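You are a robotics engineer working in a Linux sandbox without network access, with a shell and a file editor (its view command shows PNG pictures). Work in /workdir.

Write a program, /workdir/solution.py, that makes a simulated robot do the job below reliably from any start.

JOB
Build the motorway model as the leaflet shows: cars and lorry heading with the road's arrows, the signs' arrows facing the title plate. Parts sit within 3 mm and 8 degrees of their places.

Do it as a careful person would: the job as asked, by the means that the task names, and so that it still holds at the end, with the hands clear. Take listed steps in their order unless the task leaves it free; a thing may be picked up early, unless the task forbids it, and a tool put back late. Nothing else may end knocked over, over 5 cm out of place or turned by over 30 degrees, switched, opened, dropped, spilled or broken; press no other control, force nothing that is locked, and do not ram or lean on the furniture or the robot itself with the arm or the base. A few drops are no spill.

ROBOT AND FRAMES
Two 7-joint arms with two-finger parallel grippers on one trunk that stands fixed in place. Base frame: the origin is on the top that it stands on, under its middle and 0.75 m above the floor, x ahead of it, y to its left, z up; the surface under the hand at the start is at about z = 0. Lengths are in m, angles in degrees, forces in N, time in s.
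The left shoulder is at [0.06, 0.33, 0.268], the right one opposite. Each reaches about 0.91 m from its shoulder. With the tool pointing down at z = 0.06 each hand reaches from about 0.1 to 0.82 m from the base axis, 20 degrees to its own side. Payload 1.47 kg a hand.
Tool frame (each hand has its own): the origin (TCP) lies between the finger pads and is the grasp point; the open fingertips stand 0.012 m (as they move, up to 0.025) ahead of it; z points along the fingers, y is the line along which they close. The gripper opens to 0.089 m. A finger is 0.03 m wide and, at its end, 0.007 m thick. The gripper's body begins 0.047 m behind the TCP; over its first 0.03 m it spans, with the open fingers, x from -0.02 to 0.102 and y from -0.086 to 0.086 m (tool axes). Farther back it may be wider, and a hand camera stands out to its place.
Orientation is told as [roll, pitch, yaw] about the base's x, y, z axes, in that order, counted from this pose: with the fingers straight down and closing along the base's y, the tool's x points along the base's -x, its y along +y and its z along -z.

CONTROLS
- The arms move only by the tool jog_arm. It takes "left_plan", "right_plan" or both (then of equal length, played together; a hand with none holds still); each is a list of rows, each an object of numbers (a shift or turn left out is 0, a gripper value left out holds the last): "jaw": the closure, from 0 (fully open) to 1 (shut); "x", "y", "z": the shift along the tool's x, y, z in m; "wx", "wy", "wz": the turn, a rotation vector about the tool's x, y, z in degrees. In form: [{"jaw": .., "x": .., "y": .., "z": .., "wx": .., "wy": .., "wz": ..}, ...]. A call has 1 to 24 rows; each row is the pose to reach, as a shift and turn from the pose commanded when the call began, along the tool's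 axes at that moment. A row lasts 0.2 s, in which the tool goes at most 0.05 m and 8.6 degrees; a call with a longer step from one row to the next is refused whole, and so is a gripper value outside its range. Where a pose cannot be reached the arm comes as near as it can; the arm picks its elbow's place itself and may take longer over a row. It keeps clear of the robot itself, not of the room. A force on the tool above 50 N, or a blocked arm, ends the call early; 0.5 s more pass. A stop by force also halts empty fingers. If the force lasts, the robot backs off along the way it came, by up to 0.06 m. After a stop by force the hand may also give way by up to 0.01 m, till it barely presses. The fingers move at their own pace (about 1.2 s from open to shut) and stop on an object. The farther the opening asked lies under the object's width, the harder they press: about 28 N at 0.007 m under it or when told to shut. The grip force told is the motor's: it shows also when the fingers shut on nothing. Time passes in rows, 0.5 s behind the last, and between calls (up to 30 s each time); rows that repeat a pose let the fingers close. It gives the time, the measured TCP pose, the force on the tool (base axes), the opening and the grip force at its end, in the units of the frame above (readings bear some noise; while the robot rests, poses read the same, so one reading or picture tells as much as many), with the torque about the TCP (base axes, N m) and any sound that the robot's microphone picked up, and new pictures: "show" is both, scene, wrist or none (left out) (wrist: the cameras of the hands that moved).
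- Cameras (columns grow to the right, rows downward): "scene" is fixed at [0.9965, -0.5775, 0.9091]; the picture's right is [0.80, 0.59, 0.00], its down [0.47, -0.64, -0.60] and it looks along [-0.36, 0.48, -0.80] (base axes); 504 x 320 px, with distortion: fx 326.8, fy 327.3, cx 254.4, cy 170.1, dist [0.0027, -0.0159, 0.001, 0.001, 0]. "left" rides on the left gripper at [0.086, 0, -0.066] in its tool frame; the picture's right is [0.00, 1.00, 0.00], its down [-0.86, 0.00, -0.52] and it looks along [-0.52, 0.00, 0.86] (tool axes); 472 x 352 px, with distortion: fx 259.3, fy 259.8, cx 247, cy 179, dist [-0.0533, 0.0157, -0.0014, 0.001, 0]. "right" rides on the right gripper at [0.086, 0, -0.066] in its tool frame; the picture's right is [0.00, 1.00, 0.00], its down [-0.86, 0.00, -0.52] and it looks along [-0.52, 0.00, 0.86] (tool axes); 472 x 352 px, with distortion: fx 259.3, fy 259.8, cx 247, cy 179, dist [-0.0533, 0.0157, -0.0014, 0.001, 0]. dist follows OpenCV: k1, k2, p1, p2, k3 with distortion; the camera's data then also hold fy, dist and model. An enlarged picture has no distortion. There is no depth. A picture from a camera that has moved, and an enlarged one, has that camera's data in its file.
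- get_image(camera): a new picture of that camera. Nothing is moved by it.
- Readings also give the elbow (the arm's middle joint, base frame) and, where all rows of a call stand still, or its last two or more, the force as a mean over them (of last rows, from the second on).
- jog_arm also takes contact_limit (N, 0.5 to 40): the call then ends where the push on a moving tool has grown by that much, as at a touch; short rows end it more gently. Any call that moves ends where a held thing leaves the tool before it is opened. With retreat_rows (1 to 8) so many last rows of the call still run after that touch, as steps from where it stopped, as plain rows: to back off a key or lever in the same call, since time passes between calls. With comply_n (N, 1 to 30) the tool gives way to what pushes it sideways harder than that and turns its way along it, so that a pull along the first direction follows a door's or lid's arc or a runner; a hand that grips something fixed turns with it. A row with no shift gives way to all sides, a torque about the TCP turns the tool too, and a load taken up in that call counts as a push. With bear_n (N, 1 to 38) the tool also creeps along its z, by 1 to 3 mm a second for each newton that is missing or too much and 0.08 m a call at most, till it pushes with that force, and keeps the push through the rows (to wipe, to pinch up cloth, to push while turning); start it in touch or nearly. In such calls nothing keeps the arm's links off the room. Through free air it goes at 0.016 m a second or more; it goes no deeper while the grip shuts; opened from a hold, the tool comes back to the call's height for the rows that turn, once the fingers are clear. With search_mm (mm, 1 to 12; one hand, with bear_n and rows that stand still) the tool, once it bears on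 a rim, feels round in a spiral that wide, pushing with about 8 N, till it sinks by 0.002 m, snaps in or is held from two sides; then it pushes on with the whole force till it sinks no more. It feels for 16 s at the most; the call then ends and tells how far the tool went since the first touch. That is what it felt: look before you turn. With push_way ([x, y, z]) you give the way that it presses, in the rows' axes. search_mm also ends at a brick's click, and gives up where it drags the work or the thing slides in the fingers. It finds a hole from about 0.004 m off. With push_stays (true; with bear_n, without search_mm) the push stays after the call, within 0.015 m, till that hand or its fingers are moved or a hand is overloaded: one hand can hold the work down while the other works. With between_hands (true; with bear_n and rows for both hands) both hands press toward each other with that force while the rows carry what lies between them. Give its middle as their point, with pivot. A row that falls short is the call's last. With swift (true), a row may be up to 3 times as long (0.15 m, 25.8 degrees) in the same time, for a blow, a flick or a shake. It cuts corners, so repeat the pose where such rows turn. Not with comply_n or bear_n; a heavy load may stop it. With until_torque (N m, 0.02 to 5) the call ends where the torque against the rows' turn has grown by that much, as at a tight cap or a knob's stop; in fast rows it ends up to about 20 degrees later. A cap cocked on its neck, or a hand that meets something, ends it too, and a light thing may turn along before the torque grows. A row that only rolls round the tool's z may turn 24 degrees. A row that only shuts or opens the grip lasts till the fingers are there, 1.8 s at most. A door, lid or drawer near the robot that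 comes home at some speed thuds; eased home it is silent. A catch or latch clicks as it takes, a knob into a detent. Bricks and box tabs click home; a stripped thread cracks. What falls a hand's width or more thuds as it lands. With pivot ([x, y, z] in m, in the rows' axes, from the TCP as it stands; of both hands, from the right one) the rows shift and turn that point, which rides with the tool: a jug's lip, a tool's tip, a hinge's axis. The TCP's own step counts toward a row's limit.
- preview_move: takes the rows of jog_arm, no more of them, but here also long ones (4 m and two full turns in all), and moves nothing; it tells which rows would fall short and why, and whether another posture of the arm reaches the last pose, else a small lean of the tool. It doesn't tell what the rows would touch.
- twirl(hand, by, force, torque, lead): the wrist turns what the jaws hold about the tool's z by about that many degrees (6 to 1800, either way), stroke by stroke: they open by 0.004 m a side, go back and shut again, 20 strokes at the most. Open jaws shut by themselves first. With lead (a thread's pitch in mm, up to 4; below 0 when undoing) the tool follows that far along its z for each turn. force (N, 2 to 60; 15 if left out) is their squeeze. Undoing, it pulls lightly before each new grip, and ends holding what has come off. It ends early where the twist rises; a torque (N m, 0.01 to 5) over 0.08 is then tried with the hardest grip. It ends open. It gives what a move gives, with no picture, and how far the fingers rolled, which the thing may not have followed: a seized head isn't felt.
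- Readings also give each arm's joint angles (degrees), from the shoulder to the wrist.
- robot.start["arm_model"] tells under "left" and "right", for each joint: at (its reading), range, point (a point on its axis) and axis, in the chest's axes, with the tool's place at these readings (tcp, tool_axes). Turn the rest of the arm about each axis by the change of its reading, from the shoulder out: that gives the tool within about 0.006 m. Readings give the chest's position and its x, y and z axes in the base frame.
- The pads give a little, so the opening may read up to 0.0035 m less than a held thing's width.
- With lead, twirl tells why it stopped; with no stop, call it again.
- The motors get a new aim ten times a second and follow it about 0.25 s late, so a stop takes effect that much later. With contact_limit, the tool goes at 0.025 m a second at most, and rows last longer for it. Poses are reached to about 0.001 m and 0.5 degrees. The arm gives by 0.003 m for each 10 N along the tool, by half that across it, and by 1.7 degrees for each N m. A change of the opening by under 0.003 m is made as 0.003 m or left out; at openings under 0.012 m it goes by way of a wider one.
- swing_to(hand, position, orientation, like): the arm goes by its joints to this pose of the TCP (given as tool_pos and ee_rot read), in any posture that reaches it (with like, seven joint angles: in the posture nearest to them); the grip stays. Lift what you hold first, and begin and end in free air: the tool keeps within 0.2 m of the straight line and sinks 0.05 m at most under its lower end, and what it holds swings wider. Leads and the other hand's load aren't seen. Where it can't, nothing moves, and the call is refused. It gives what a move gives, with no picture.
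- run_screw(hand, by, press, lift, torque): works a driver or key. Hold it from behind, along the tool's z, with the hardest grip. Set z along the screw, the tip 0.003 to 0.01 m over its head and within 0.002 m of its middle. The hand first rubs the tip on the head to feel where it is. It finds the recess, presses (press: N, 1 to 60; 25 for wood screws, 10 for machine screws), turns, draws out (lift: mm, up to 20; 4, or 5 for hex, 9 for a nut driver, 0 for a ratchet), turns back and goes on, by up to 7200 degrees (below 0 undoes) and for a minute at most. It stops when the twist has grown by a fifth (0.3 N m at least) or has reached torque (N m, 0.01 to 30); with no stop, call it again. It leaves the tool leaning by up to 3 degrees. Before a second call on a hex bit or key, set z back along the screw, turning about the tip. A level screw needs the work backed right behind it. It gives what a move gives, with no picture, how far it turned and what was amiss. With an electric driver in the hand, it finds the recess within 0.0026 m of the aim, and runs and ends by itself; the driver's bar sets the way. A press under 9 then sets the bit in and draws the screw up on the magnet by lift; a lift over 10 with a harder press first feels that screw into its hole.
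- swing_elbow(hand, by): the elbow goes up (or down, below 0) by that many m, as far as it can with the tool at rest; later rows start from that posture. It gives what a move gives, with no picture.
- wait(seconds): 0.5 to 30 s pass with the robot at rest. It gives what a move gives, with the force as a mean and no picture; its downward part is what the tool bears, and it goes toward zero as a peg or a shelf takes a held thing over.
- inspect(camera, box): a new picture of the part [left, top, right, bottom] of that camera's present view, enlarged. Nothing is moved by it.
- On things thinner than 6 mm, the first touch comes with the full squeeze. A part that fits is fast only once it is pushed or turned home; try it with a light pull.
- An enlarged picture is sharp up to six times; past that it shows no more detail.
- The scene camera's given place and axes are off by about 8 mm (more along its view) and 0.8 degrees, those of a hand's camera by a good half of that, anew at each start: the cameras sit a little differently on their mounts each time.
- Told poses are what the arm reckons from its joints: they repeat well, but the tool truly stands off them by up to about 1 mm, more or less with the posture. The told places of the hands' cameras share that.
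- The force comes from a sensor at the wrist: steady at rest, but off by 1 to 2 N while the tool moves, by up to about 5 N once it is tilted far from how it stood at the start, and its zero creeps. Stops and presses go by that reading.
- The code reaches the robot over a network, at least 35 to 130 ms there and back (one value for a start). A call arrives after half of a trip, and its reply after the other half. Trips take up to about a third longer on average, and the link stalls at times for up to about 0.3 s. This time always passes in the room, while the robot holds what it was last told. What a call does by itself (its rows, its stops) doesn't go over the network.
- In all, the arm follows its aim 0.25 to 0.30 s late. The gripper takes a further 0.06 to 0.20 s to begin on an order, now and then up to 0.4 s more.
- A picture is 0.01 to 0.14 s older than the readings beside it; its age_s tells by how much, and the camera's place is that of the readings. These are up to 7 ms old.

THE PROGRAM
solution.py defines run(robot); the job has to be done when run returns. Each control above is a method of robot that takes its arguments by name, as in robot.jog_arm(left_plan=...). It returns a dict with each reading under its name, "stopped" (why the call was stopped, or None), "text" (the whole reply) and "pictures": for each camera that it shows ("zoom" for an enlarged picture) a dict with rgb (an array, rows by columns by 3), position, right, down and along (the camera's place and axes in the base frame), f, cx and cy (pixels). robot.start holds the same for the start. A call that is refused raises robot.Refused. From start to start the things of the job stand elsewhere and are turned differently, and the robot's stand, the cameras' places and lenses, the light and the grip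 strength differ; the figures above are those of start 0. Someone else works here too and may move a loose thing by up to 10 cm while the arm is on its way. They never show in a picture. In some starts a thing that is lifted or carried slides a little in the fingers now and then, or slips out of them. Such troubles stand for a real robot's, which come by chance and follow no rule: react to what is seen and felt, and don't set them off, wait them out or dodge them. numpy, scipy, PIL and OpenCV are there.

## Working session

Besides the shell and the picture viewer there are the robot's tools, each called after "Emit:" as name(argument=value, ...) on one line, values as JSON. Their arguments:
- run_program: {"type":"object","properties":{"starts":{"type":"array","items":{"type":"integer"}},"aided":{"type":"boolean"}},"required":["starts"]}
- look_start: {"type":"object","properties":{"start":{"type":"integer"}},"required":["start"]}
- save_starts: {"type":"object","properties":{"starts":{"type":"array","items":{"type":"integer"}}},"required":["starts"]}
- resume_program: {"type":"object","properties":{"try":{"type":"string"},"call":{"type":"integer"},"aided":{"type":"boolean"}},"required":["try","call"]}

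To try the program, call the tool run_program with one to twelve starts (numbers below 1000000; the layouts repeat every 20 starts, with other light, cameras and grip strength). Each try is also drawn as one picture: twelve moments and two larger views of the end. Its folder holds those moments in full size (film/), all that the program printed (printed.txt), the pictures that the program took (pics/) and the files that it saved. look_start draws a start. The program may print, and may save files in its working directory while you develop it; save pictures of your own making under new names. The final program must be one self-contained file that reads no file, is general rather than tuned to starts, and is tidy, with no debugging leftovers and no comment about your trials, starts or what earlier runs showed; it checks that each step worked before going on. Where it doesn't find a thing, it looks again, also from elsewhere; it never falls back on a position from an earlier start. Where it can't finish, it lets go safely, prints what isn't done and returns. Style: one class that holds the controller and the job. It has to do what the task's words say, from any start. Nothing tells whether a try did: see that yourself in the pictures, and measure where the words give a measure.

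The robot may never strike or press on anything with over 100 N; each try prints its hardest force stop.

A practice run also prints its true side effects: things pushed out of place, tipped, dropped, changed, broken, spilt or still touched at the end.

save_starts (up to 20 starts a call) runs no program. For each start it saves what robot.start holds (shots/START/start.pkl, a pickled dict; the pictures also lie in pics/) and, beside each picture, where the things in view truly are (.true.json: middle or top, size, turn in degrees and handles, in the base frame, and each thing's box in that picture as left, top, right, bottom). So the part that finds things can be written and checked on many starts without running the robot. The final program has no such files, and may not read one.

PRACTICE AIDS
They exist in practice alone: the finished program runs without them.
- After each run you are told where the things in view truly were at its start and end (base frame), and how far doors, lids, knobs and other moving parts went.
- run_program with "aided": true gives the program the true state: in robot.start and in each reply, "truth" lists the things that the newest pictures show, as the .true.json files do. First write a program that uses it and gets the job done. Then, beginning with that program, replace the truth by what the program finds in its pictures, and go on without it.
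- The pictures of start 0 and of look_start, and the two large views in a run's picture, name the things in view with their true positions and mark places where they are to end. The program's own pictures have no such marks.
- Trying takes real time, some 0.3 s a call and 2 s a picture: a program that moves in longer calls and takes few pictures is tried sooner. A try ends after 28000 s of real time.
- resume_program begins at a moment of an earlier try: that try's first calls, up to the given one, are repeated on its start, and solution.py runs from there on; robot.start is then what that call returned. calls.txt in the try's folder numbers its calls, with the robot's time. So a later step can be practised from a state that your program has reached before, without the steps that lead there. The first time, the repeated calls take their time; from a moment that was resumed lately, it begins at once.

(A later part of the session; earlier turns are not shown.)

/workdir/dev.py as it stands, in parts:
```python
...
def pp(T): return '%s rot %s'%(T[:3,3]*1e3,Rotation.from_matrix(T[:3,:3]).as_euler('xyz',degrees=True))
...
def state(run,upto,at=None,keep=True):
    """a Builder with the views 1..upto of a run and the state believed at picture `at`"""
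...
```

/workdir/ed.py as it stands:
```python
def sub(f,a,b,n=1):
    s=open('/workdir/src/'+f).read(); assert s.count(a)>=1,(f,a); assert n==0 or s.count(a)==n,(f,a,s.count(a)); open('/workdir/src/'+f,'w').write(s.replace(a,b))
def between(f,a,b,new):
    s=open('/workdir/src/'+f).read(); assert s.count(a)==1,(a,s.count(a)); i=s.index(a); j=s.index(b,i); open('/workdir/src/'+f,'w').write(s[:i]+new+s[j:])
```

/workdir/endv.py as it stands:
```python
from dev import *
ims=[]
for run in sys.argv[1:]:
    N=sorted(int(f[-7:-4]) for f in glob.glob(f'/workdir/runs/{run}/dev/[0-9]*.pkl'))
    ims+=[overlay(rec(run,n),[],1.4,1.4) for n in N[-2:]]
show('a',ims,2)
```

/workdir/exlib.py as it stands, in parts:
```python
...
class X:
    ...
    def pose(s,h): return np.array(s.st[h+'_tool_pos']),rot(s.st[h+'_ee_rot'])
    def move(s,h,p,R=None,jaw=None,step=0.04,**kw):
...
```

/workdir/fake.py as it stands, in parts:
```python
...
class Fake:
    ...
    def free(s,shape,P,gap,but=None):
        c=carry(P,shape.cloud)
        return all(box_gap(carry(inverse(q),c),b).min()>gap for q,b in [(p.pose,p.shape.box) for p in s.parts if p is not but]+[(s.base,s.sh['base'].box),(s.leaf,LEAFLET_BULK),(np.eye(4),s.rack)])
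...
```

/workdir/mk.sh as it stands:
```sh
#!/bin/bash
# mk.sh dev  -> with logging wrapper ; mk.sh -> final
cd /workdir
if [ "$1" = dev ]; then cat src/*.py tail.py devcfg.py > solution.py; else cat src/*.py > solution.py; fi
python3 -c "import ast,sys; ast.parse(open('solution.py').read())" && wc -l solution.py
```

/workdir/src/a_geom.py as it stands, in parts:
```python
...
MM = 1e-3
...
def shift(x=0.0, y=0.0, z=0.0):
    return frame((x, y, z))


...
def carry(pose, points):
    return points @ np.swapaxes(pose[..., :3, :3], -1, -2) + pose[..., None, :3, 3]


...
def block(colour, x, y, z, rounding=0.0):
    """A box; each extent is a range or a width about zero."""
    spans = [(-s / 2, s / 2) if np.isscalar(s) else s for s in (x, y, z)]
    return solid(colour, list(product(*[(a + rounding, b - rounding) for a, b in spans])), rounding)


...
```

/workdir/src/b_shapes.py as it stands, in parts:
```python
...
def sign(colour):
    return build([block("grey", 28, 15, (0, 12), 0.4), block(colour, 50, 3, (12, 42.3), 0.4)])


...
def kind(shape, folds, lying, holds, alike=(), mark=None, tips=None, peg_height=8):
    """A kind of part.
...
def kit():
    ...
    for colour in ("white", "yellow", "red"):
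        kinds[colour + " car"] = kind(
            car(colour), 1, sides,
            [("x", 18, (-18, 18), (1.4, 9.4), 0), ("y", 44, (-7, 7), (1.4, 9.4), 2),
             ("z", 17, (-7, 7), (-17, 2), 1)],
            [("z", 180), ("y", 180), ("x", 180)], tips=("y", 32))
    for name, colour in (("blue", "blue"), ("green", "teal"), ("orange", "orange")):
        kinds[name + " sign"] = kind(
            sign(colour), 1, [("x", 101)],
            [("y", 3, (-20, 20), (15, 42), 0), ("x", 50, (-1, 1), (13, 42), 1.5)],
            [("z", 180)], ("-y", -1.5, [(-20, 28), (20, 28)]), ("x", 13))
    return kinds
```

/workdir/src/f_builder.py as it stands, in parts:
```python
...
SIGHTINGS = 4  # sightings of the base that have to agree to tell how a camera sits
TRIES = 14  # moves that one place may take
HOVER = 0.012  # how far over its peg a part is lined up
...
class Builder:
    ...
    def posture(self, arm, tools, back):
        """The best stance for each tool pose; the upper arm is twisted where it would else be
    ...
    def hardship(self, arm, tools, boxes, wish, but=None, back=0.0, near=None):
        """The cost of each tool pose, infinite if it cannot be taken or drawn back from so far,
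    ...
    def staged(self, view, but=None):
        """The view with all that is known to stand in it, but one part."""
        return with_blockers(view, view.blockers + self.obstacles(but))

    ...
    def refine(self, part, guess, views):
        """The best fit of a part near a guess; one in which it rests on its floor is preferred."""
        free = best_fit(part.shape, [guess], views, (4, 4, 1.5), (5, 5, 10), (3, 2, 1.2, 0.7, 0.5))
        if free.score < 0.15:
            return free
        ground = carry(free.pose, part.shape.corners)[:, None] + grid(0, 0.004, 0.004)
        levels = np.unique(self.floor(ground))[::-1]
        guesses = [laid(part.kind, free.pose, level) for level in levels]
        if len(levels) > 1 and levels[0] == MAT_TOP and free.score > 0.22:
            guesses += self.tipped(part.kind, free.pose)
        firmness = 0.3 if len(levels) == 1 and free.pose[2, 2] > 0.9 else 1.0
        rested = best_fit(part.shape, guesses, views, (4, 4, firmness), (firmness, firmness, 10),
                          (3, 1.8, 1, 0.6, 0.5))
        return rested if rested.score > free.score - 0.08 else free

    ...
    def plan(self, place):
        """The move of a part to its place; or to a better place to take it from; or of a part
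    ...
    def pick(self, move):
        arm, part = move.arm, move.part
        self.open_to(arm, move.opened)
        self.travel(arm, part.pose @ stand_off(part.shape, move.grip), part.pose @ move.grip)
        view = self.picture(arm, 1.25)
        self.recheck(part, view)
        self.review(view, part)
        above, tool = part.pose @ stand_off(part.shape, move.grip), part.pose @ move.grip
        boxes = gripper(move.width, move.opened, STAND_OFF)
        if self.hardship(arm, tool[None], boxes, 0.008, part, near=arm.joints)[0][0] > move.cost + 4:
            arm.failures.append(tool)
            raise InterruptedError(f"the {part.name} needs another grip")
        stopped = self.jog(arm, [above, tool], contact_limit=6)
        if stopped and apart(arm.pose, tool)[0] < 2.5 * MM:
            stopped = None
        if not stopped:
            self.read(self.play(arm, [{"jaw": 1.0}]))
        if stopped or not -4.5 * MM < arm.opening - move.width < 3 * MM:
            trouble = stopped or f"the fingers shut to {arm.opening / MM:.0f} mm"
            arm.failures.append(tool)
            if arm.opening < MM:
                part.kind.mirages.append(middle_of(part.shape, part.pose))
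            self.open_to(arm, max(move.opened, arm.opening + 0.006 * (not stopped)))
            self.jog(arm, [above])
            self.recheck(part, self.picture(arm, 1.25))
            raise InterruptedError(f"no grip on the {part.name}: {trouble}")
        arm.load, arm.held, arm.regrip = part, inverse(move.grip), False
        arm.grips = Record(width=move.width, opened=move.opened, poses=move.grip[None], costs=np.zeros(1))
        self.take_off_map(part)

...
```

```bash
cd /workdir; python3 - <<'EOF'
from ed import *
sub('b_shapes.py','block(colour, 50, 3, (12, 42.3), 0.4)','block(colour, 50, 3, (12, 44), 0.4)',1)
sub('b_shapes.py','sign(colour), 1, [("x", 101)],','sign(colour), 1, [("x", 100.6)],',1)
sub('b_shapes.py','[("y", 3, (-20, 20), (15, 42), 0), ("x", 50, (-1, 1), (13, 42), 1.5)]','[("y", 3, (-20, 20), (15, 43), 0), ("x", 50, (-1, 1), (13, 43), 1.5)]',1)
sub('f_builder.py','firmness = 0.3 if len(levels) == 1 and free.pose[2, 2] > 0.9 else 1.0','firmness = 0.3 if len(levels) == 1 else 1.0',1)
sub('f_builder.py','''        if self.hardship(arm, tool[None], boxes, 0.008, part, near=arm.joints)[0][0] > move.cost + 4:''','''        leeway = shift(z=np.array([0, 1.2 * MM])) @ tool
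        if self.hardship(arm, leeway, boxes, 0.008, part, near=arm.joints)[0].min() > move.cost + 4:''',1)
sub('f_builder.py','TRIES = 14 ','TRIES = 18 ',1)
EOF
sed -n '/^def shift/,/^def turn/p' src/a_geom.py
cat > t1.py <<'EOF'
from dev import *
import os
# lying parts in recorded runs: refine and plan
for R,ns,name in (('015_start26',(80,83,84,87,88,91,92,95,96,99,102,105,112),'green sign'),):
  for n in ns:
    b=state(R,n); v=b.views[-1]; part=[p for p in b.parts if p.name==name][0]
    for a in b.arms: a.pose=v.d['arms'][a.name]['pose']; a.joints=b.posture(a,a.pose[None],0)[0][0]; a.parked=a.name!=v.d['cam']
    P=part.pose
    if n==80: P=max([P,P@part.kind.alike[1]],key=lambda T:-T[2,1])
    f=b.refine(part,P,[b.staged(v,part)]); part.pose=f.pose; part.stagings=int(n>80)
    m=b.plan(b.places[15]); tilt=lambda T:np.degrees(np.arccos(min(-T[2,2],1)))
    print(n,'%.2f low %.1f ang %.1f'%(f.score,carry(f.pose,part.shape.corners)[:,2].min()*1e3,np.degrees(np.arccos(f.pose[2,2]))),m.arm.name,'%.1f'%m.cost,'tilt %d>%d'%(tilt(f.pose@m.grip),tilt(m.goal@m.grip)),'' if m.place else 'STAGE '+pp(m.goal),pp(m.grip),flush=True)
EOF
python3 t1.py
```

```text
def shift(x=0.0, y=0.0, z=0.0):
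    return frame((x, y, z))


def turn(axis, degrees):
80 0.75 low -0.0 ang 100.6 right 20.8 tilt 19>19 STAGE [ 524.15  -330.169   15.506] rot [-100.6    0.    90. ] [ -0.    -22.132  11.758] rot [-0. 60. 90.]
83 0.48 low 6.0 ang 100.6 right 17.8 tilt 55>45  [ -0.    -23.713  30.5  ] rot [180.  45. -90.]
84 0.73 low 6.0 ang 100.6 right 17.4 tilt 55>45  [ -0.    -23.713  30.5  ] rot [180.  45. -90.]
87 0.72 low 6.0 ang 100.6 right 17.3 tilt 55>45  [ -0.    -23.713  30.5  ] rot [180.  45. -90.]
88 0.77 low 5.9 ang 100.7 right 18.2 tilt 55>45  [ -0.    -23.713  30.5  ] rot [180.  45. -90.]
91 0.75 low 5.9 ang 100.6 left 34.3 tilt 40>47 STAGE [406.724 152.287   7.597] rot [-13.   0. 120.] [ -0.    -24.837  21.555] rot [180. -60.  90.]
92 0.77 low 5.9 ang 100.7 left 33.0 tilt 40>47 STAGE [406.724 152.287   7.597] rot [-13.   0. 120.] [ -0.    -24.837  21.555] rot [180. -60.  90.]
95 0.65 low 5.9 ang 100.7 right 18.0 tilt 55>45  [ -0.    -23.713  30.5  ] rot [180.  45. -90.]
96 0.74 low 6.0 ang 100.6 right 16.8 tilt 55>45  [ -0.    -23.713  30.5  ] rot [180.  45. -90.]
99 0.72 low 6.0 ang 100.6 right 17.7 tilt 55>45  [ -0.    -23.713  30.5  ] rot [180.  45. -90.]
102 0.76 low 5.9 ang 100.7 right 34.2 tilt 40>47 STAGE [ 505.    -325.884    7.597] rot [-13.   0. 150.] [ -0.    -24.837  21.555] rot [180. -60.  90.]
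105 0.76 low 6.0 ang 100.7 right 17.7 tilt 55>45  [ -0.    -23.713  30.5  ] rot [180.  45. -90.]
112 0.74 low 6.0 ang 100.6 right 17.0 tilt 55>45  [ -0.    -23.713  30.5  ] rot [180.  45. -90.]
```

```bash
cd /workdir; python3 - <<'EOF'
from ed import *
sub('f_builder.py','leeway = shift(z=np.array([0, 1.2 * MM])) @ tool','leeway = np.array([tool, shift(z=1.2 * MM) @ tool])',1)
EOF
./mk.sh dev; (OMP_NUM_THREADS=1 timeout 570 python3 fake.py 12 1 > o0.txt 2>&1 & OMP_NUM_THREADS=1 timeout 570 python3 fake.py 14 2 1 > o1.txt 2>&1; wait); grep -E "==|!!|Giving|Error|Setback|dropped|STAGE" o0.txt o1.txt | cut -c1-170
```

```text
2239 solution.py
o0.txt:Setback: no pose to go to
o0.txt:Setback: no pose to go to
o0.txt:Setback: no pose to go to
o0.txt:Setback: no pose to go to
o0.txt:   ~~ dropped hedge [665.096 -11.467   6.   ] rot [  0.      0.    -59.053]
o0.txt:Setback: the hedge has slipped out of the fingers
o0.txt:Setback: the post does not sit in the fingers as it should
o0.txt:t466 p78 plan post right cost 4.3 w12 tilt -1>13 STAGE (621.9 -240.2 6.0 | 0.0 0.0 30.0) 0.0s
o0.txt:   ~~ dropped post [ 660.287 -212.06     6.   ] rot [  0.      0.    151.767]
o0.txt:Setback: the post has slipped out of the fingers
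o0.txt:   ~~ dropped beam [351.843 -40.783   8.05 ] rot [ 90.      0.    -94.842]
o0.txt:Setback: the beam has slipped out of the fingers
o0.txt:t547 p106 plan blue sign right cost 0.4 w3 tilt 0>0 STAGE (541.9 -200.1 6.0 | 0.0 0.0 60.0) 2.4s
o0.txt:Setback: no way to bring the beam
o0.txt:Setback: no way to bring the beam
o0.txt:Setback: no way to bring the beam
o0.txt:Setback: no way to bring the beam
o0.txt:Setback: no way to bring the beam
o0.txt:Setback: no way to bring the beam
o0.txt:Setback: no way to bring the beam
o0.txt:Setback: no way to bring the beam
o0.txt:Setback: no way to bring the beam
o0.txt:Setback: no way to bring the beam
o0.txt:Setback: no way to bring the beam
o0.txt:Setback: no way to bring the beam
o0.txt:Setback: no way to bring the beam
o0.txt:Setback: no way to bring the beam
o0.txt:Setback: no way to bring the beam
o0.txt:Setback: no way to bring the beam
o0.txt:Giving up: the beam does not get to its place
o0.txt:== layout 12 home 13 robot t 627 cpu 256 pics 124 calls 416 [] flipped steps 117
o1.txt:Setback: the red car does not lie as it did
o1.txt:Setback: the red car does not lie as it did
o1.txt:Setback: the lorry does not lie as it did
o1.txt:== layout 14 home 19 robot t 606 cpu 223 pics 101 calls 397 [] flipped steps 27
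```

Emit:
run_program(starts=[46,27,31,32,33,34,38,85], aided=false)

```text
start 46: the program ran to its end; ended at 1108 s after 502 calls; force stops 0; side effects: none; picture: runs/016_start46/film.png
truly, at the start (base frame, m): model base middle [0.502, -0.05, 0.018], turned 90.0 degrees; model hedge middle [0.285, 0.263, 0.008], turned -122.0 degrees; model hedge middle [0.458, 0.147, 0.014], turned 103.0 degrees; model hedge middle [0.469, 0.266, 0.014], turned -1.0 degrees; white model car middle [0.689, 0.09, 0.013], turned -47.0 degrees; yellow model car middle [0.675, 0.346, 0.014], turned 152.0 degrees; red model car middle [0.553, 0.407, 0.009], turned -95.0 degrees; model lorry middle [0.408, 0.399, 0.023], turned 17.0 degrees; model container middle [0.566, 0.213, 0.019], turned -7.0 degrees; model tree middle [0.658, 0.274, 0.034], turned -146.0 degrees; model tree middle [0.62, 0.379, 0.034], turned -24.0 degrees; model tree middle [0.543, 0.278, 0.034], turned 20.0 degrees; gantry post middle [0.676, -0.385, 0.044], turned -113.0 degrees; model street lamp middle [0.597, -0.365, 0.051], turned 151.0 degrees; gantry post middle [0.536, -0.401, 0.044], turned 19.0 degrees; model street lamp middle [0.597, -0.44, 0.051], turned 169.0 degrees
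truly, at the end (base frame, m): model base middle [0.502, -0.05, 0.018], turned 90.0 degrees; model hedge middle [0.598, -0.05, 0.03], turned 90.0 degrees; model hedge middle [0.407, -0.05, 0.03], turned 90.0 degrees; model hedge middle [0.502, -0.05, 0.03], turned -90.0 degrees; white model car middle [0.467, -0.117, 0.03], turned -90.0 degrees; yellow model car middle [0.552, -0.118, 0.03], turned -90.0 degrees; red model car middle [0.547, -0.016, 0.03], turned 90.0 degrees; model lorry middle [0.473, 0.018, 0.04], turned 90.0 degrees; model container middle [0.487, 0.018, 0.048], turned -90.0 degrees; model tree middle [0.51, -0.16, 0.05], turned 131.0 degrees; model tree middle [0.572, 0.06, 0.05], turned -75.0 degrees; model tree middle [0.6, -0.16, 0.05], turned 34.0 degrees; gantry post middle [0.402, -0.159, 0.06], turned -90.0 degrees; model street lamp middle [0.454, -0.049, 0.067], turned -90.0 degrees; gantry post middle [0.403, 0.061, 0.06], turned 90.0 degrees; model street lamp middle [0.55, -0.049, 0.067], turned -90.0 degrees
(0.0 -100.0 -82.1 | 0.0 0.0 -0.0)
-- call 437 real 3086
  ways 0.67/up1/m-1.00 0.67/up1/m0.00 [63, 62, 71, 51]
 recheck p87 0.77 (0.2 -0.8 0.0 | -0.3 0.2 -0.5)
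  ways 0.73/up1/m-1.00 0.73/up1/m0.43 [87, 63, 62, 71]
 ident orange sign 1 looks (660.6 -210.0 6.1 | -0.1 -0.1 29.8)
t997 p88 plan orange sign right cost 0.6 w3 tilt 0>0  0.5s
 recheck p88 0.79 (-0.3 -0.4 0.1 | 0.3 0.3 -0.3)
 load w2.9 0.67 0.54 (0.2 -0.0 0.0 | -0.0 -0.3 -0.0) dz 0.0
 base sup 0.84 (0.3 1.4 -0.0 | 0.0 -0.1 0.0)
  #454 jog_arm {'contact_limit': 5} z 143.8 F [0.5, -0.2, 1.1] stop: stopped in row 17 (right hand): the force on the tool changed by as much as was asked; the commanded pose now lies on the row's line, as far along as the tool got
 lowered 0.1 [0.8 0.6]
 let go [0.8 0.6 0.1]
 base sup 0.83 (-0.1 -0.2 0.3 | 0.0 -0.0 0.0)
 sits orange sign True home 0.70 (0.2 -0.3 -0.1 | 0.3 0.0 -0.4) other 0.68 (0.3 -0.1 -0.1 | 0.6 0.0 -0.5)
-- call 458 real 3159
 ident lamp 0 looks (597.2 -364.4 6.8 | -0.0 -0.1 150.7)
 ident lamp 0 looks (597.4 -439.4 6.6 | -0.1 0.1 -11.0)
t1029 p91 plan lamp right cost 1.6 w3 tilt 0>0  1.6s
 recheck p91 0.74 (0.5 0.3 -0.8 | 0.0 0.1 0.2)
 load w3.9 0.65 0.63 (-0.6 0.1 -0.1 | -0.1 0.4 0.2) dz -0.1
 base sup 0.96 (0.3 -0.3 0.1 | 0.0 -0.1 0.1)
  #471 jog_arm {'contact_limit': 5} z 124.4 F [0.8, -0.1, 1.0] stop: stopped in row 18 (right hand): the force on the tool changed by as much as was asked; the commanded pose now lies on the row's line, as far along as the tool got
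 lowered 0.2 [ 0.7 -0.1]
 let go [ 0.7 -0.1  0.2]
 base sup 0.97 (-0.4 -0.2 0.3 | 0.0 -0.0 -0.1)
 sits lamp True home 0.65 (-0.1 -0.2 -0.0 | 0.1 0.0 -0.3) other 0.65 (-0.2 -0.2 0.1 | 0.1 -0.0 -0.3)
-- call 475 real 3216
t1058 p94 plan lamp right cost 0.6 w3 tilt 0>0  0.1s
 recheck p94 0.77 (-0.4 0.1 -0.5 | 0.1 -0.0 -0.2)
 load w3.9 0.68 0.62 (0.6 0.1 0.0 | 0.2 -0.4 0.2) dz 0.0
 base sup 0.96 (0.5 0.1 0.4 | -0.0 -0.1 0.0)
  #489 jog_arm {'contact_limit': 5} z 95.7 F [0.8, -0.3, 1.3] stop: stopped in row 18 (right hand): the force on the tool changed by as much as was asked; the commanded pose now lies on the row's line, as far along as the tool got
 lowered -0.2 [0.2 0.4]
 let go [ 0.2  0.4 -0.2]
 base sup 0.96 (-0.2 0.0 0.0 | -0.0 -0.0 0.1)
 sits lamp True home 0.67 (0.1 -0.1 -0.0 | -0.0 -0.0 -0.1) other 0.68 (0.2 -0.2 0.1 | -0.0 -0.1 -0.1)
 base sup 0.96 (-0.1 0.4 0.3 | 0.0 -0.0 -0.1)
 base sup 0.96 (0.0 -0.4 0.2 | -0.0 0.0 0.1)
The model is built.
END t 1108 real 3299 pictures 99 setbacks 0

start 27: the simulator could not run this start; take another

start 31: the program ran to its end; ended at 1096 s after 469 calls; force stops 0; side effects: none; picture: runs/016_start31/film.png
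truly, at the start (base frame, m): model base middle [0.502, 0.0, 0.018], turned 90.0 degrees; model hedge middle [0.442, 0.187, 0.014], turned 177.0 degrees; model hedge middle [0.449, 0.342, 0.014], turned 135.0 degrees; model hedge middle [0.324, 0.318, 0.008], turned -159.0 degrees; white model car middle [0.502, 0.221, 0.014], turned 174.0 degrees; yellow model car middle [0.651, 0.419, 0.014], turned -49.0 degrees; red model car middle [0.689, 0.326, 0.013], turned -95.0 degrees; model lorry middle [0.384, 0.404, 0.024], turned 93.0 degrees; model container middle [0.479, 0.453, 0.016], turned -88.0 degrees; model tree middle [0.58, 0.425, 0.034], turned 93.0 degrees; model tree middle [0.65, 0.268, 0.034], turned 3.0 degrees; model tree middle [0.556, 0.26, 0.034], turned -112.0 degrees; gantry post middle [0.373, -0.156, 0.044], turned -174.0 degrees; model street lamp middle [0.597, -0.315, 0.051], turned 151.0 degrees; gantry post middle [0.581, -0.433, 0.044], turned 63.0 degrees; model street lamp middle [0.597, -0.39, 0.051], turned 169.0 degrees
truly, at the end (base frame, m): model base middle [0.502, 0.0, 0.018], turned 90.0 degrees; model hedge middle [0.407, 0.0, 0.03], turned 90.0 degrees; model hedge middle [0.502, 0.0, 0.03], turned 90.0 degrees; model hedge middle [0.599, 0.0, 0.03], turned 90.0 degrees; white model car middle [0.468, -0.068, 0.03], turned -90.0 degrees; yellow model car middle [0.552, -0.068, 0.03], turned -90.0 degrees; red model car middle [0.548, 0.034, 0.03], turned 90.0 degrees; model lorry middle [0.473, 0.067, 0.04], turned 90.0 degrees; model container middle [0.487, 0.067, 0.048], turned -90.0 degrees; model tree middle [0.572, 0.11, 0.05], turned 31.0 degrees; model tree middle [0.601, -0.11, 0.05], turned -38.0 degrees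; model tree middle [0.511, -0.11, 0.05], turned -137.0 degrees; gantry post middle [0.403, 0.11, 0.06], turned 180.0 degrees; model street lamp middle [0.551, 0.0, 0.067], turned -90.0 degrees; gantry post middle [0.403, -0.11, 0.06], turned 90.0 degrees; model street lamp middle [0.454, 0.0, 0.067], turned -90.0 degrees
 0.2 | 0.0 0.1 0.0)
 sits green sign True home 0.58 (0.3 -0.2 0.1 | -0.4 0.0 -0.7) other 0.59 (0.4 -0.7 0.1 | -0.1 1.9 179.3)
-- call 404 real 3008
  ways 0.68/up1/m0.41 0.67/up1/m0.00 [64, 78, 79, 68]
 ident orange sign 0 looks (481.8 -489.4 0.3 | 0.0 0.1 177.8)
t963 p82 plan orange sign right cost 2.4 w3 tilt 0>0  0.4s
 recheck p82 0.71 (0.6 -0.1 -0.4 | -0.1 -0.1 -0.5)
 load w2.9 0.72 0.73 (-0.8 0.2 -0.2 | -0.2 -0.1 0.0) dz -0.2
 base sup 0.92 (-0.0 -0.1 -0.1 | -0.0 0.1 -0.0)
  #418 jog_arm {'contact_limit': 5} z 143.9 F [0.7, -0.7, 0.5] stop: stopped in row 18 (right hand): the force on the tool changed by as much as was asked; the commanded pose now lies on the row's line, as far along as the tool got
 lowered 0.4 [0.6 0.8]
 let go [0.6 0.8 0.4]
 base sup 0.93 (0.1 0.0 -0.2 | -0.0 0.0 0.0)
 sits orange sign True home 0.67 (0.6 -0.5 0.3 | -0.2 0.1 -0.1) other 0.67 (0.9 -0.7 0.1 | -0.1 0.9 179.9)
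-- call 422 real 3060
 ident lamp 0 looks (597.6 -389.7 6.3 | 0.1 -0.1 -11.1)
 ident lamp 0 looks (597.4 -314.6 6.5 | -0.1 -0.1 151.2)
t1007 p85 plan lamp right cost 1.5 w3 tilt 0>0  1.0s
 recheck p85 0.71 (-0.2 -0.2 -0.3 | -0.0 0.1 -0.0)
 load w4.1 0.59 0.59 (0.2 0.2 0.0 | 0.1 -0.1 -0.1) dz 0.0
 base sup 0.95 (0.4 -0.3 0.3 | 0.0 -0.1 -0.0)
  #435 jog_arm {'contact_limit': 5} z 124.1 F [0.5, -0.8, 0.7] stop: stopped in row 18 (right hand): the force on the tool changed by as much as was asked; the commanded pose now lies on the row's line, as far along as the tool got
 lowered -0.2 [ 0.3 -0.1]
 let go [ 0.3 -0.1 -0.2]
 base sup 0.96 (-0.4 -0.1 0.2 | 0.0 -0.0 -0.0)
 sits lamp True home 0.58 (0.2 0.4 -0.1 | -0.0 0.0 0.0) other 0.59 (0.1 0.5 -0.4 | 0.0 -0.1 0.0)
-- call 439 real 3106
t1040 p88 plan lamp right cost 0.5 w3 tilt 0>0  0.4s
 recheck p88 0.67 (0.2 0.3 -0.5 | 0.0 0.0 -0.2)
 load w4.1 0.63 0.68 (-0.1 -0.3 -0.0 | -0.3 0.3 0.3) dz -0.0
 base sup 0.95 (0.2 0.4 0.0 | -0.0 -0.0 0.1)
  #453 jog_arm {'contact_limit': 5} z 95.2 F [0.4, -1.0, 0.6] stop: stopped in row 17 (right hand): the force on the tool changed by as much as was asked; the commanded pose now lies on the row's line, as far along as the tool got
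 lowered -0.4 [ 0.1 -0.2]
 let go [ 0.1 -0.2 -0.4]
 base sup 0.95 (-0.1 -0.2 0.0 | -0.0 -0.0 -0.0)
 sits lamp True home 0.63 (-0.1 0.2 -0.0 | -0.1 -0.0 -0.4) other 0.64 (-0.2 0.2 0.1 | -0.1 0.2 179.6)
 base sup 0.96 (0.3 0.1 0.3 | -0.0 -0.0 0.0)
 base sup 0.96 (-0.5 -0.2 -0.3 | -0.0 0.0 -0.0)
The model is built.
END t 1096 real 3194 pictures 93 setbacks 1

start 32: the simulator could not run this start; take another

start 33: the program ran to its end; ended at 983 s after 474 calls; force stops 0; side effects: none; picture: runs/016_start33/film.png
truly, at the start (base frame, m): model base middle [0.502, -0.05, 0.018], turned 90.0 degrees; model hedge middle [0.461, 0.144, 0.014], turned 48.0 degrees; model hedge middle [0.367, 0.28, 0.014], turned -166.0 degrees; model hedge middle [0.437, 0.272, 0.014], turned -121.0 degrees; white model car middle [0.55, 0.191, 0.014], turned 111.0 degrees; yellow model car middle [0.672, 0.1, 0.014], turned 69.0 degrees; red model car middle [0.631, 0.379, 0.014], turned 0.0 degrees; model lorry middle [0.437, 0.373, 0.024], turned 32.0 degrees; model container middle [0.695, 0.241, 0.017], turned 87.0 degrees; model tree middle [0.552, 0.121, 0.034], turned -144.0 degrees; model tree middle [0.555, 0.249, 0.034], turned -69.0 degrees; model tree middle [0.588, 0.347, 0.034], turned -74.0 degrees; gantry post middle [0.574, -0.237, 0.044], turned 148.0 degrees; model street lamp middle [0.597, -0.365, 0.051], turned 151.0 degrees; gantry post middle [0.521, -0.347, 0.044], turned 22.0 degrees; model street lamp middle [0.597, -0.44, 0.051], turned 169.0 degrees
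truly, at the end (base frame, m): model base middle [0.502, -0.05, 0.018], turned 90.0 degrees; model hedge middle [0.598, -0.05, 0.03], turned 90.0 degrees; model hedge middle [0.406, -0.05, 0.03], turned 90.0 degrees; model hedge middle [0.503, -0.05, 0.03], turned -90.0 degrees; white model car middle [0.468, -0.118, 0.03], turned -90.0 degrees; yellow model car middle [0.553, -0.118, 0.03], turned -90.0 degrees; red model car middle [0.548, -0.016, 0.03], turned 90.0 degrees; model lorry middle [0.473, 0.018, 0.04], turned 90.0 degrees; model container middle [0.487, 0.017, 0.048], turned 90.0 degrees; model tree middle [0.51, -0.16, 0.05], turned 174.0 degrees; model tree middle [0.572, 0.06, 0.05], turned -105.0 degrees; model tree middle [0.6, -0.16, 0.05], turned -110.0 degrees; gantry post middle [0.403, 0.06, 0.06], turned -90.0 degrees; model street lamp middle [0.551, -0.05, 0.067], turned -91.0 degrees; gantry post middle [0.403, -0.16, 0.06], turned 0.0 degrees; model street lamp middle [0.454, -0.05, 0.067], turned -90.0 degrees
the force on the tool changed by as much as was asked; the commanded pose now lies on the row's line, as far along as the tool got
 lowered -0.1 [ 0.6 -0.1]
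 let go [ 0.6 -0.1 -0.1]
 recheck p81 0.63 (-0.4 0.2 -0.6 | 0.1 0.4 0.3)
-- call 408 real 2812
t864 p82 plan orange sign right cost 18.0 w50 tilt 55>45  0.6s
 recheck p82 0.76 (0.1 -0.1 -0.2 | -0.1 -0.2 0.1)
 load w50.0 0.63 0.25 (0.0 -0.4 -0.4 | -0.3 -0.0 0.0) dz -0.4
 base sup 0.89 (-0.8 -0.7 -0.2 | -0.0 0.1 -0.1)
  #422 jog_arm {'contact_limit': 5} z 134.5 F [-0.9, -0.8, 0.9] stop: stopped in row 17 (right hand): the force on the tool changed by as much as was asked; the commanded pose now lies on the row's line, as far along as the tool got
 lowered 0.0 [ 0.1 -0. ]
 let go [ 0.1 -0.   0. ]
 base sup 0.91 (-0.0 -0.1 -0.5 | -0.0 0.1 -0.0)
 sits orange sign True home 0.67 (-66.0 -100.0 -82.0 | -0.1 3.3 179.9) other 0.67 (-66.0 -99.8 -82.0 | -0.0 -0.0 0.0)
-- call 426 real 2881
 ident lamp 0 looks (597.8 -441.7 6.0 | -0.0 0.0 168.3)
 ident lamp 0 looks (597.2 -365.7 6.0 | 0.2 -0.1 150.6)
t901 p85 plan lamp right cost 1.5 w3 tilt 0>0  0.9s
 recheck p85 0.69 (0.8 -0.9 0.0 | 0.0 -0.1 0.5)
 load w4.1 0.58 0.42 (1.1 0.2 0.4 | 0.1 0.1 0.2) dz 0.4
 base sup 0.94 (1.1 0.4 0.3 | 0.1 0.0 0.1)
  #441 jog_arm {'contact_limit': 5} z 123.1 F [-0.2, -0.4, 0.8] stop: stopped in row 18 (right hand): the force on the tool changed by as much as was asked; the commanded pose now lies on the row's line, as far along as the tool got
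 lowered -0.8 [ 0.3 -0.2]
 let go [ 0.3 -0.2 -0.8]
 base sup 0.95 (-0.1 0.0 0.2 | 0.0 -0.0 -0.0)
 sits lamp True home 0.57 (0.1 -0.2 0.1 | 0.2 0.1 -0.0) other 0.57 (0.4 -0.2 -0.3 | 0.1 -0.3 179.9)
-- call 445 real 2940
t933 p88 plan lamp right cost 0.5 w3 tilt 0>0  0.4s
 recheck p88 0.69 (0.1 -0.0 -0.1 | -0.3 -0.0 0.3)
 load w4.1 0.57 0.56 (-0.4 -0.2 0.1 | -0.3 -0.0 0.3) dz 0.1
 base sup 0.94 (0.1 0.4 -0.2 | -0.0 0.0 0.0)
  #459 jog_arm {'contact_limit': 5} z 95.5 F [-0.3, -0.1, 0.7] stop: stopped in row 16 (right hand): the force on the tool changed by as much as was asked; the commanded pose now lies on the row's line, as far along as the tool got
 lowered 0.3 [0.  0.4]
 let go [0.  0.4 0.3]
 base sup 0.95 (-0.2 -0.2 -0.1 | -0.0 0.0 0.1)
 sits lamp True home 0.54 (-0.2 0.3 -0.0 | -0.1 -0.1 -0.8) other 0.53 (-0.4 0.3 0.4 | -0.2 0.1 179.2)
 base sup 0.92 (-0.1 -0.2 0.1 | -0.0 0.0 -0.1)
 base sup 0.93 (-0.4 -0.1 -0.2 | -0.0 0.0 -0.1)
The model is built.
END t 983 real 3024 pictures 93 setbacks 0

start 34: the simulator could not run this start; take another

start 38: the program ran to its end; ended at 1069 s after 489 calls; force stops 0; side effects: none; picture: runs/016_start38/film.png
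truly, at the start (base frame, m): model base middle [0.502, -0.3, 0.018], turned 90.0 degrees; model hedge middle [0.377, 0.014, 0.014], turned 126.0 degrees; model hedge middle [0.345, -0.045, 0.012], turned 84.0 degrees; model hedge middle [0.433, 0.009, 0.014], turned -17.0 degrees; white model car middle [0.566, 0.036, 0.014], turned 3.0 degrees; yellow model car middle [0.495, -0.123, 0.014], turned 43.0 degrees; red model car middle [0.657, -0.089, 0.014], turned 179.0 degrees; model lorry middle [0.437, 0.112, 0.024], turned 47.0 degrees; model container middle [0.62, 0.115, 0.019], turned -43.0 degrees; model tree middle [0.583, -0.093, 0.034], turned 115.0 degrees; model tree middle [0.494, 0.018, 0.034], turned 152.0 degrees; model tree middle [0.55, 0.092, 0.034], turned 166.0 degrees; gantry post middle [0.577, -0.842, 0.038], turned -37.0 degrees; model street lamp middle [0.597, -0.615, 0.051], turned 151.0 degrees; gantry post middle [0.54, -0.571, 0.044], turned 161.0 degrees; model street lamp middle [0.597, -0.69, 0.051], turned 169.0 degrees
truly, at the end (base frame, m): model base middle [0.504, -0.3, 0.018], turned 90.0 degrees; model hedge middle [0.408, -0.3, 0.03], turned 90.0 degrees; model hedge middle [0.6, -0.3, 0.03], turned 90.0 degrees; model hedge middle [0.504, -0.3, 0.03], turned -90.0 degrees; white model car middle [0.469, -0.368, 0.03], turned -90.0 degrees; yellow model car middle [0.554, -0.368, 0.03], turned -90.0 degrees; red model car middle [0.549, -0.266, 0.03], turned 90.0 degrees; model lorry middle [0.474, -0.232, 0.04], turned 90.0 degrees; model container middle [0.488, -0.232, 0.048], turned -90.0 degrees; model tree middle [0.512, -0.41, 0.05], turned 92.0 degrees; model tree middle [0.602, -0.409, 0.05], turned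 68.0 degrees; model tree middle [0.574, -0.189, 0.05], turned 112.0 degrees; gantry post middle [0.404, -0.41, 0.06], turned 180.0 degrees; model street lamp middle [0.456, -0.3, 0.067], turned -90.0 degrees; gantry post middle [0.404, -0.19, 0.06], turned 180.0 degrees; model street lamp middle [0.552, -0.3, 0.067], turned -90.0 degrees
1 | -0.7 0.6 -0.2)
-- call 425 real 3031
  ways 0.71/up1/m-1.00 0.71/up1/m0.00 [75, 76, 81, 71]
 recheck p89 0.77 (-0.0 -0.6 0.2 | -0.1 -0.0 -0.1)
  ways 0.72/up1/m0.00 0.71/up1/m0.50 [89, 75, 76, 81]
 ident orange sign 1 looks (455.8 -492.9 6.4 | 0.2 0.0 -132.8)
t964 p90 plan orange sign right cost 0.7 w3 tilt 0>0  0.2s
 recheck p90 0.78 (0.6 0.0 -0.4 | -0.1 -0.1 -0.3)
 load w2.7 0.64 0.48 (0.0 0.2 0.0 | -0.1 0.1 -0.1) dz 0.0
 base sup 0.93 (0.4 0.3 0.3 | -0.0 0.1 0.1)
  #442 jog_arm {'contact_limit': 5} z 143.8 F [-1.1, -0.7, 0.6] stop: stopped in row 17 (right hand): the force on the tool changed by as much as was asked; the commanded pose now lies on the row's line, as far along as the tool got
 lowered 0.0 [0.3 0.1]
 let go [0.3 0.1 0. ]
 base sup 0.95 (0.1 -0.2 0.3 | -0.0 0.0 0.0)
 sits orange sign True home 0.73 (-0.1 -0.2 -0.0 | 0.2 -0.1 0.3) other 0.73 (-0.1 0.0 0.1 | 0.3 0.8 -179.6)
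-- call 446 real 3087
 ident lamp 0 looks (597.5 -615.1 6.6 | -0.1 -0.0 151.0)
 ident lamp 0 looks (597.1 -690.4 6.6 | -0.0 0.0 -11.8)
t995 p93 plan lamp right cost 1.8 w3 tilt 0>0  1.3s
 recheck p93 0.77 (0.3 0.1 -0.6 | -0.0 -0.0 -0.1)
 load w4.1 0.72 0.67 (-0.5 -0.1 0.1 | -0.1 0.5 0.0) dz 0.1
 base sup 0.96 (-0.1 -0.1 0.3 | -0.0 0.0 -0.1)
  #459 jog_arm {'contact_limit': 5} z 123.4 F [-1.0, -0.6, 0.7] stop: stopped in row 18 (right hand): the force on the tool changed by as much as was asked; the commanded pose now lies on the row's line, as far along as the tool got
 lowered -0.7 [ 0.4 -0.3]
 let go [ 0.4 -0.3 -0.7]
 base sup 0.97 (0.0 -0.2 0.5 | -0.0 -0.0 -0.0)
 sits lamp True home 0.71 (-0.1 -0.2 -0.1 | 0.1 -0.1 -0.1) other 0.70 (-0.1 -0.2 -0.1 | -0.2 -0.2 179.9)
-- call 463 real 3128
t1024 p96 plan lamp right cost 1.1 w3 tilt 14>15  0.3s
 recheck p96 0.76 (-0.1 0.0 -0.5 | 0.1 -0.0 0.6)
 load w4.1 0.58 0.53 (0.2 0.1 0.0 | 0.1 -0.2 -0.0) dz 0.0
 base sup 0.96 (0.2 0.2 0.3 | -0.1 0.0 0.0)
  #477 jog_arm {'contact_limit': 5} z 93.0 F [-0.3, -0.4, 0.8] stop: stopped in row 17 (right hand): the force on the tool changed by as much as was asked; the commanded pose now lies on the row's line, as far along as the tool got
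 lowered 0.1 [-0.  -0.4]
 let go [-0.  -0.4  0.1]
 base sup 0.94 (-0.3 -0.0 0.3 | -0.1 0.0 0.0)
 sits lamp True home 0.68 (-0.1 -0.2 0.1 | 0.1 0.0 -0.0) other 0.68 (0.0 -0.2 0.9 | 0.2 -0.1 180.0)
 base sup 0.95 (0.8 0.2 0.2 | -0.1 -0.0 0.0)
 base sup 0.96 (-0.1 -0.2 -0.0 | -0.0 -0.0 -0.0)
The model is built.
END t 1068 real 3208 pictures 101 setbacks 1

start 85: the program ran to its end; ended at 1250 s after 591 calls; force stops 0; side effects: none; picture: runs/016_start85/film.png
truly, at the start (base frame, m): model base middle [0.502, 0.0, 0.018], turned 90.0 degrees; model hedge middle [0.438, 0.191, 0.014], turned -81.0 degrees; model hedge middle [0.348, 0.294, 0.008], turned 170.0 degrees; model hedge middle [0.409, 0.329, 0.014], turned 58.0 degrees; white model car middle [0.684, 0.263, 0.014], turned 131.0 degrees; yellow model car middle [0.588, 0.198, 0.014], turned -34.0 degrees; red model car middle [0.674, 0.323, 0.014], turned -123.0 degrees; model lorry middle [0.399, 0.41, 0.024], turned 72.0 degrees; model container middle [0.554, 0.41, 0.019], turned 121.0 degrees; model tree middle [0.648, 0.202, 0.034], turned 90.0 degrees; model tree middle [0.522, 0.349, 0.034], turned 152.0 degrees; model tree middle [0.664, 0.378, 0.034], turned 64.0 degrees; gantry post middle [0.621, -0.167, 0.044], turned -172.0 degrees; model street lamp middle [0.597, -0.315, 0.051], turned 151.0 degrees; gantry post middle [0.525, -0.377, 0.044], turned -71.0 degrees; model street lamp middle [0.597, -0.39, 0.051], turned 169.0 degrees
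truly, at the end (base frame, m): model base middle [0.502, 0.0, 0.018], turned 90.0 degrees; model hedge middle [0.407, 0.001, 0.03], turned -90.0 degrees; model hedge middle [0.599, 0.0, 0.03], turned 90.0 degrees; model hedge middle [0.503, 0.001, 0.03], turned 90.0 degrees; white model car middle [0.468, -0.068, 0.03], turned -90.0 degrees; yellow model car middle [0.552, -0.068, 0.03], turned -90.0 degrees; red model car middle [0.547, 0.034, 0.03], turned 90.0 degrees; model lorry middle [0.473, 0.068, 0.04], turned 90.0 degrees; model container middle [0.487, 0.068, 0.048], turned 90.0 degrees; model tree middle [0.51, -0.11, 0.05], turned 57.0 degrees; model tree middle [0.6, -0.11, 0.05], turned 69.0 degrees; model tree middle [0.572, 0.11, 0.05], turned 42.0 degrees; gantry post middle [0.403, 0.111, 0.06], turned 180.0 degrees; model street lamp middle [0.551, 0.001, 0.067], turned -90.0 degrees; gantry post middle [0.402, -0.109, 0.06], turned 0.0 degrees; model street lamp middle [0.454, 0.0, 0.067], turned -90.0 degrees
heck p112 0.32 (0.1 -5.1 0.0 | -0.1 0.0 0.8)
-- call 522 real 3264
  ways 0.70/up1/m0.00 0.70/up1/m0.00 [112]
 recheck p113 0.61 (-0.7 1.1 -0.0 | 0.2 -0.1 -0.5)
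  ways 0.61/up1/m0.47 0.61/up1/m0.00 [112, 113]
 ident orange sign 1 looks (406.3 202.6 6.4 | -0.2 -0.1 120.1)
t1133 p114 plan orange sign left cost 0.6 w3 tilt 0>0  0.1s
 recheck p114 0.69 (0.0 -0.2 -0.4 | 0.2 0.0 0.5)
 load w2.9 0.62 0.48 (0.0 -0.3 0.1 | 0.1 0.1 -0.1) dz 0.1
 base sup 0.82 (-0.3 -0.8 0.3 | 0.0 0.0 0.0)
  #540 jog_arm {'contact_limit': 5} z 143.9 F [0.4, 0.0, 0.6] stop: stopped in row 18 (left hand): the force on the tool changed by as much as was asked; the commanded pose now lies on the row's line, as far along as the tool got
 lowered 0.1 [ 0.3 -0.3]
 let go [ 0.3 -0.3  0.1]
 base sup 0.79 (-0.1 -0.2 0.3 | 0.0 0.0 -0.0)
 sits orange sign True home 0.55 (-0.0 -0.1 -0.0 | 0.1 -0.0 0.0) other 0.55 (3.2 -0.2 7.8 | 0.0 0.7 0.1)
-- call 544 real 3342
 ident lamp 0 looks (596.9 -389.3 6.4 | -0.0 -0.1 168.8)
 ident lamp 0 looks (596.8 -314.5 6.3 | -0.1 -0.1 150.7)
t1164 p117 plan lamp right cost 2.4 w3 tilt 0>0  1.1s
 recheck p117 0.74 (0.4 -0.2 -0.4 | 0.0 -0.0 0.2)
 load w4.1 0.62 0.62 (-0.4 0.2 -0.0 | -0.0 0.0 0.1) dz -0.0
 base sup 0.94 (1.1 0.2 0.3 | 0.0 -0.1 -0.0)
  #560 jog_arm {'contact_limit': 5} z 125.0 F [0.0, -0.8, 1.9] stop: stopped in row 17 (right hand): the force on the tool changed by as much as was asked; the commanded pose now lies on the row's line, as far along as the tool got
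 lowered 0.6 [0.7 0.1]
 let go [0.7 0.1 0.6]
 base sup 0.95 (-0.1 -0.1 0.4 | 0.0 -0.0 -0.0)
 sits lamp True home 0.55 (0.2 -0.1 0.1 | 0.1 0.0 -0.1) other 0.56 (0.3 -0.1 -0.0 | 0.1 0.0 -0.1)
-- call 564 real 3399
t1201 p120 plan lamp right cost 0.5 w3 tilt 0>0  0.3s
 recheck p120 0.61 (0.7 -0.5 -0.3 | 0.0 0.0 0.3)
 load w4.1 0.67 0.60 (-0.8 -0.1 -0.0 | -0.2 0.3 0.2) dz -0.0
 base sup 0.95 (0.4 0.3 0.3 | -0.1 -0.0 0.1)
  #578 jog_arm {'contact_limit': 5} z 95.5 F [-0.4, -0.6, 2.0] stop: stopped in row 18 (right hand): the force on the tool changed by as much as was asked; the commanded pose now lies on the row's line, as far along as the tool got
 lowered -0.3 [ 0.6 -0.2]
 let go [ 0.6 -0.2 -0.3]
 base sup 0.94 (-0.4 0.0 0.2 | -0.0 0.0 -0.0)
 sits lamp True home 0.63 (-0.1 0.3 -0.0 | -0.1 -0.0 -0.0) other 0.62 (-0.2 0.3 0.2 | -0.2 0.1 179.9)
 base sup 0.94 (0.4 0.8 0.1 | 0.0 -0.0 0.0)
 base sup 0.95 (-0.6 -1.1 -0.1 | 0.0 0.0 -0.1)
The model is built.
END t 1250 real 3466 pictures 125 setbacks 2
```

```bash
cd /workdir; ls runs | tail -9; free -m; for r in runs/016_*; do echo "== $r"; ls $r | tr '\n' ' '; tail -n 3 $r/printed.txt 2>/dev/null | cut -c1-150; grep -E "Setback|Giving|does not sit|left its" $r/printed.txt | cut -c1-150; grep -E "TEXT|REFUSED" $r/dev_calls.txt | grep -v "changed by as much" | cut -c1-220 | sort | uniq -c | sort -rn | head -8; done; python3 endv.py 016_start46 016_start31 016_start33 016_start38 016_start85
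```

```text
015_start43
016_start27
016_start31
016_start32
016_start33
016_start34
016_start38
016_start46
016_start85
               total        used        free      shared  buff/cache   available
Mem:            3984         286        3783          13          78        3698
Swap:              0           0           0
== runs/016_start27
dev dev_calls.txt pics printed.txt solution.py  mat 0.46 (522.0 50.4 6.0 | 0.0 0.0 -0.0) leaf (319.2 21.6 2.0 | 60.0 -0.0 95.7)
-- call 35 real 174
 mat 0.52 (522.0 50.4 6.0 | 0.0 0.0 -0.0) leaf (319.2 21.6 2.0 | 60.0 -0.0 95.7)
== runs/016_start31
calls.txt dev dev_calls.txt film film.png pics printed.txt solution.py  base sup 0.96 (-0.5 -0.2 -0.3 | -0.0 0.0 -0.0)
The model is built.
END t 1096 real 3194 pictures 93 setbacks 1
Setback: the tree does not lie as it did
== runs/016_start32
dev dev_calls.txt pics printed.txt solution.py  mat 0.42 (522.2 0.7 6.0 | 0.0 0.0 -0.0) leaf (305.9 -34.1 2.0 | 60.0 0.0 86.2)
-- call 31 real 165
 mat 0.51 (522.1 0.0 6.0 | 0.0 0.0 0.0) leaf (305.9 -34.1 2.0 | 60.0 0.0 86.2)
== runs/016_start33
calls.txt dev dev_calls.txt film film.png pics printed.txt solution.py  base sup 0.93 (-0.4 -0.1 -0.2 | -0.0 0.0 -0.1)
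The model is built.
END t 983 real 3024 pictures 93 setbacks 0
== runs/016_start34
dev dev_calls.txt pics printed.txt solution.py  mat 0.41 (522.4 -299.2 6.0 | 0.0 0.0 -0.0) leaf (331.0 -305.1 2.0 | 60.0 0.0 93.6)
-- call 33 real 187
 mat 0.49 (522.5 -300.0 6.0 | 0.0 0.0 -0.0) leaf (331.0 -305.1 2.0 | 60.0 0.0 93.6)
== runs/016_start38
calls.txt dev dev_calls.txt film film.png pics printed.txt solution.py  base sup 0.96 (-0.1 -0.2 -0.0 | -0.0 -0.0 -0.0)
The model is built.
END t 1068 real 3208 pictures 101 setbacks 1
Setback: the hedge has slipped out of the fingers
      1      TEXT heard: thud | stopped (right hand): the held thing left the tool; the commanded pose is now the measured one
== runs/016_start46
calls.txt dev dev_calls.txt film film.png pics printed.txt solution.py  base sup 0.96 (0.0 -0.4 0.2 | -0.0 0.0 0.1)
The model is built.
END t 1108 real 3299 pictures 99 setbacks 0
== runs/016_start85
calls.txt dev dev_calls.txt film film.png pics printed.txt solution.py  base sup 0.95 (-0.6 -1.1 -0.1 | 0.0 0.0 -0.1)
The model is built.
END t 1250 real 3466 pictures 125 setbacks 2
Setback: the left arm did not get there: it found no way there; nothing moved
Setback: the green sign does not lie as it did
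      1 55 swing_to {'hand': 'left', 'position': [0.502, 0.161, 0.249], 'orientation': [0.0, -0.0, 90.0], 'like': [20.904, -0.143, -0.0, 113.623, 0.004, 66.519, -69.115]} REFUSED it found no way there; nothing moved
```

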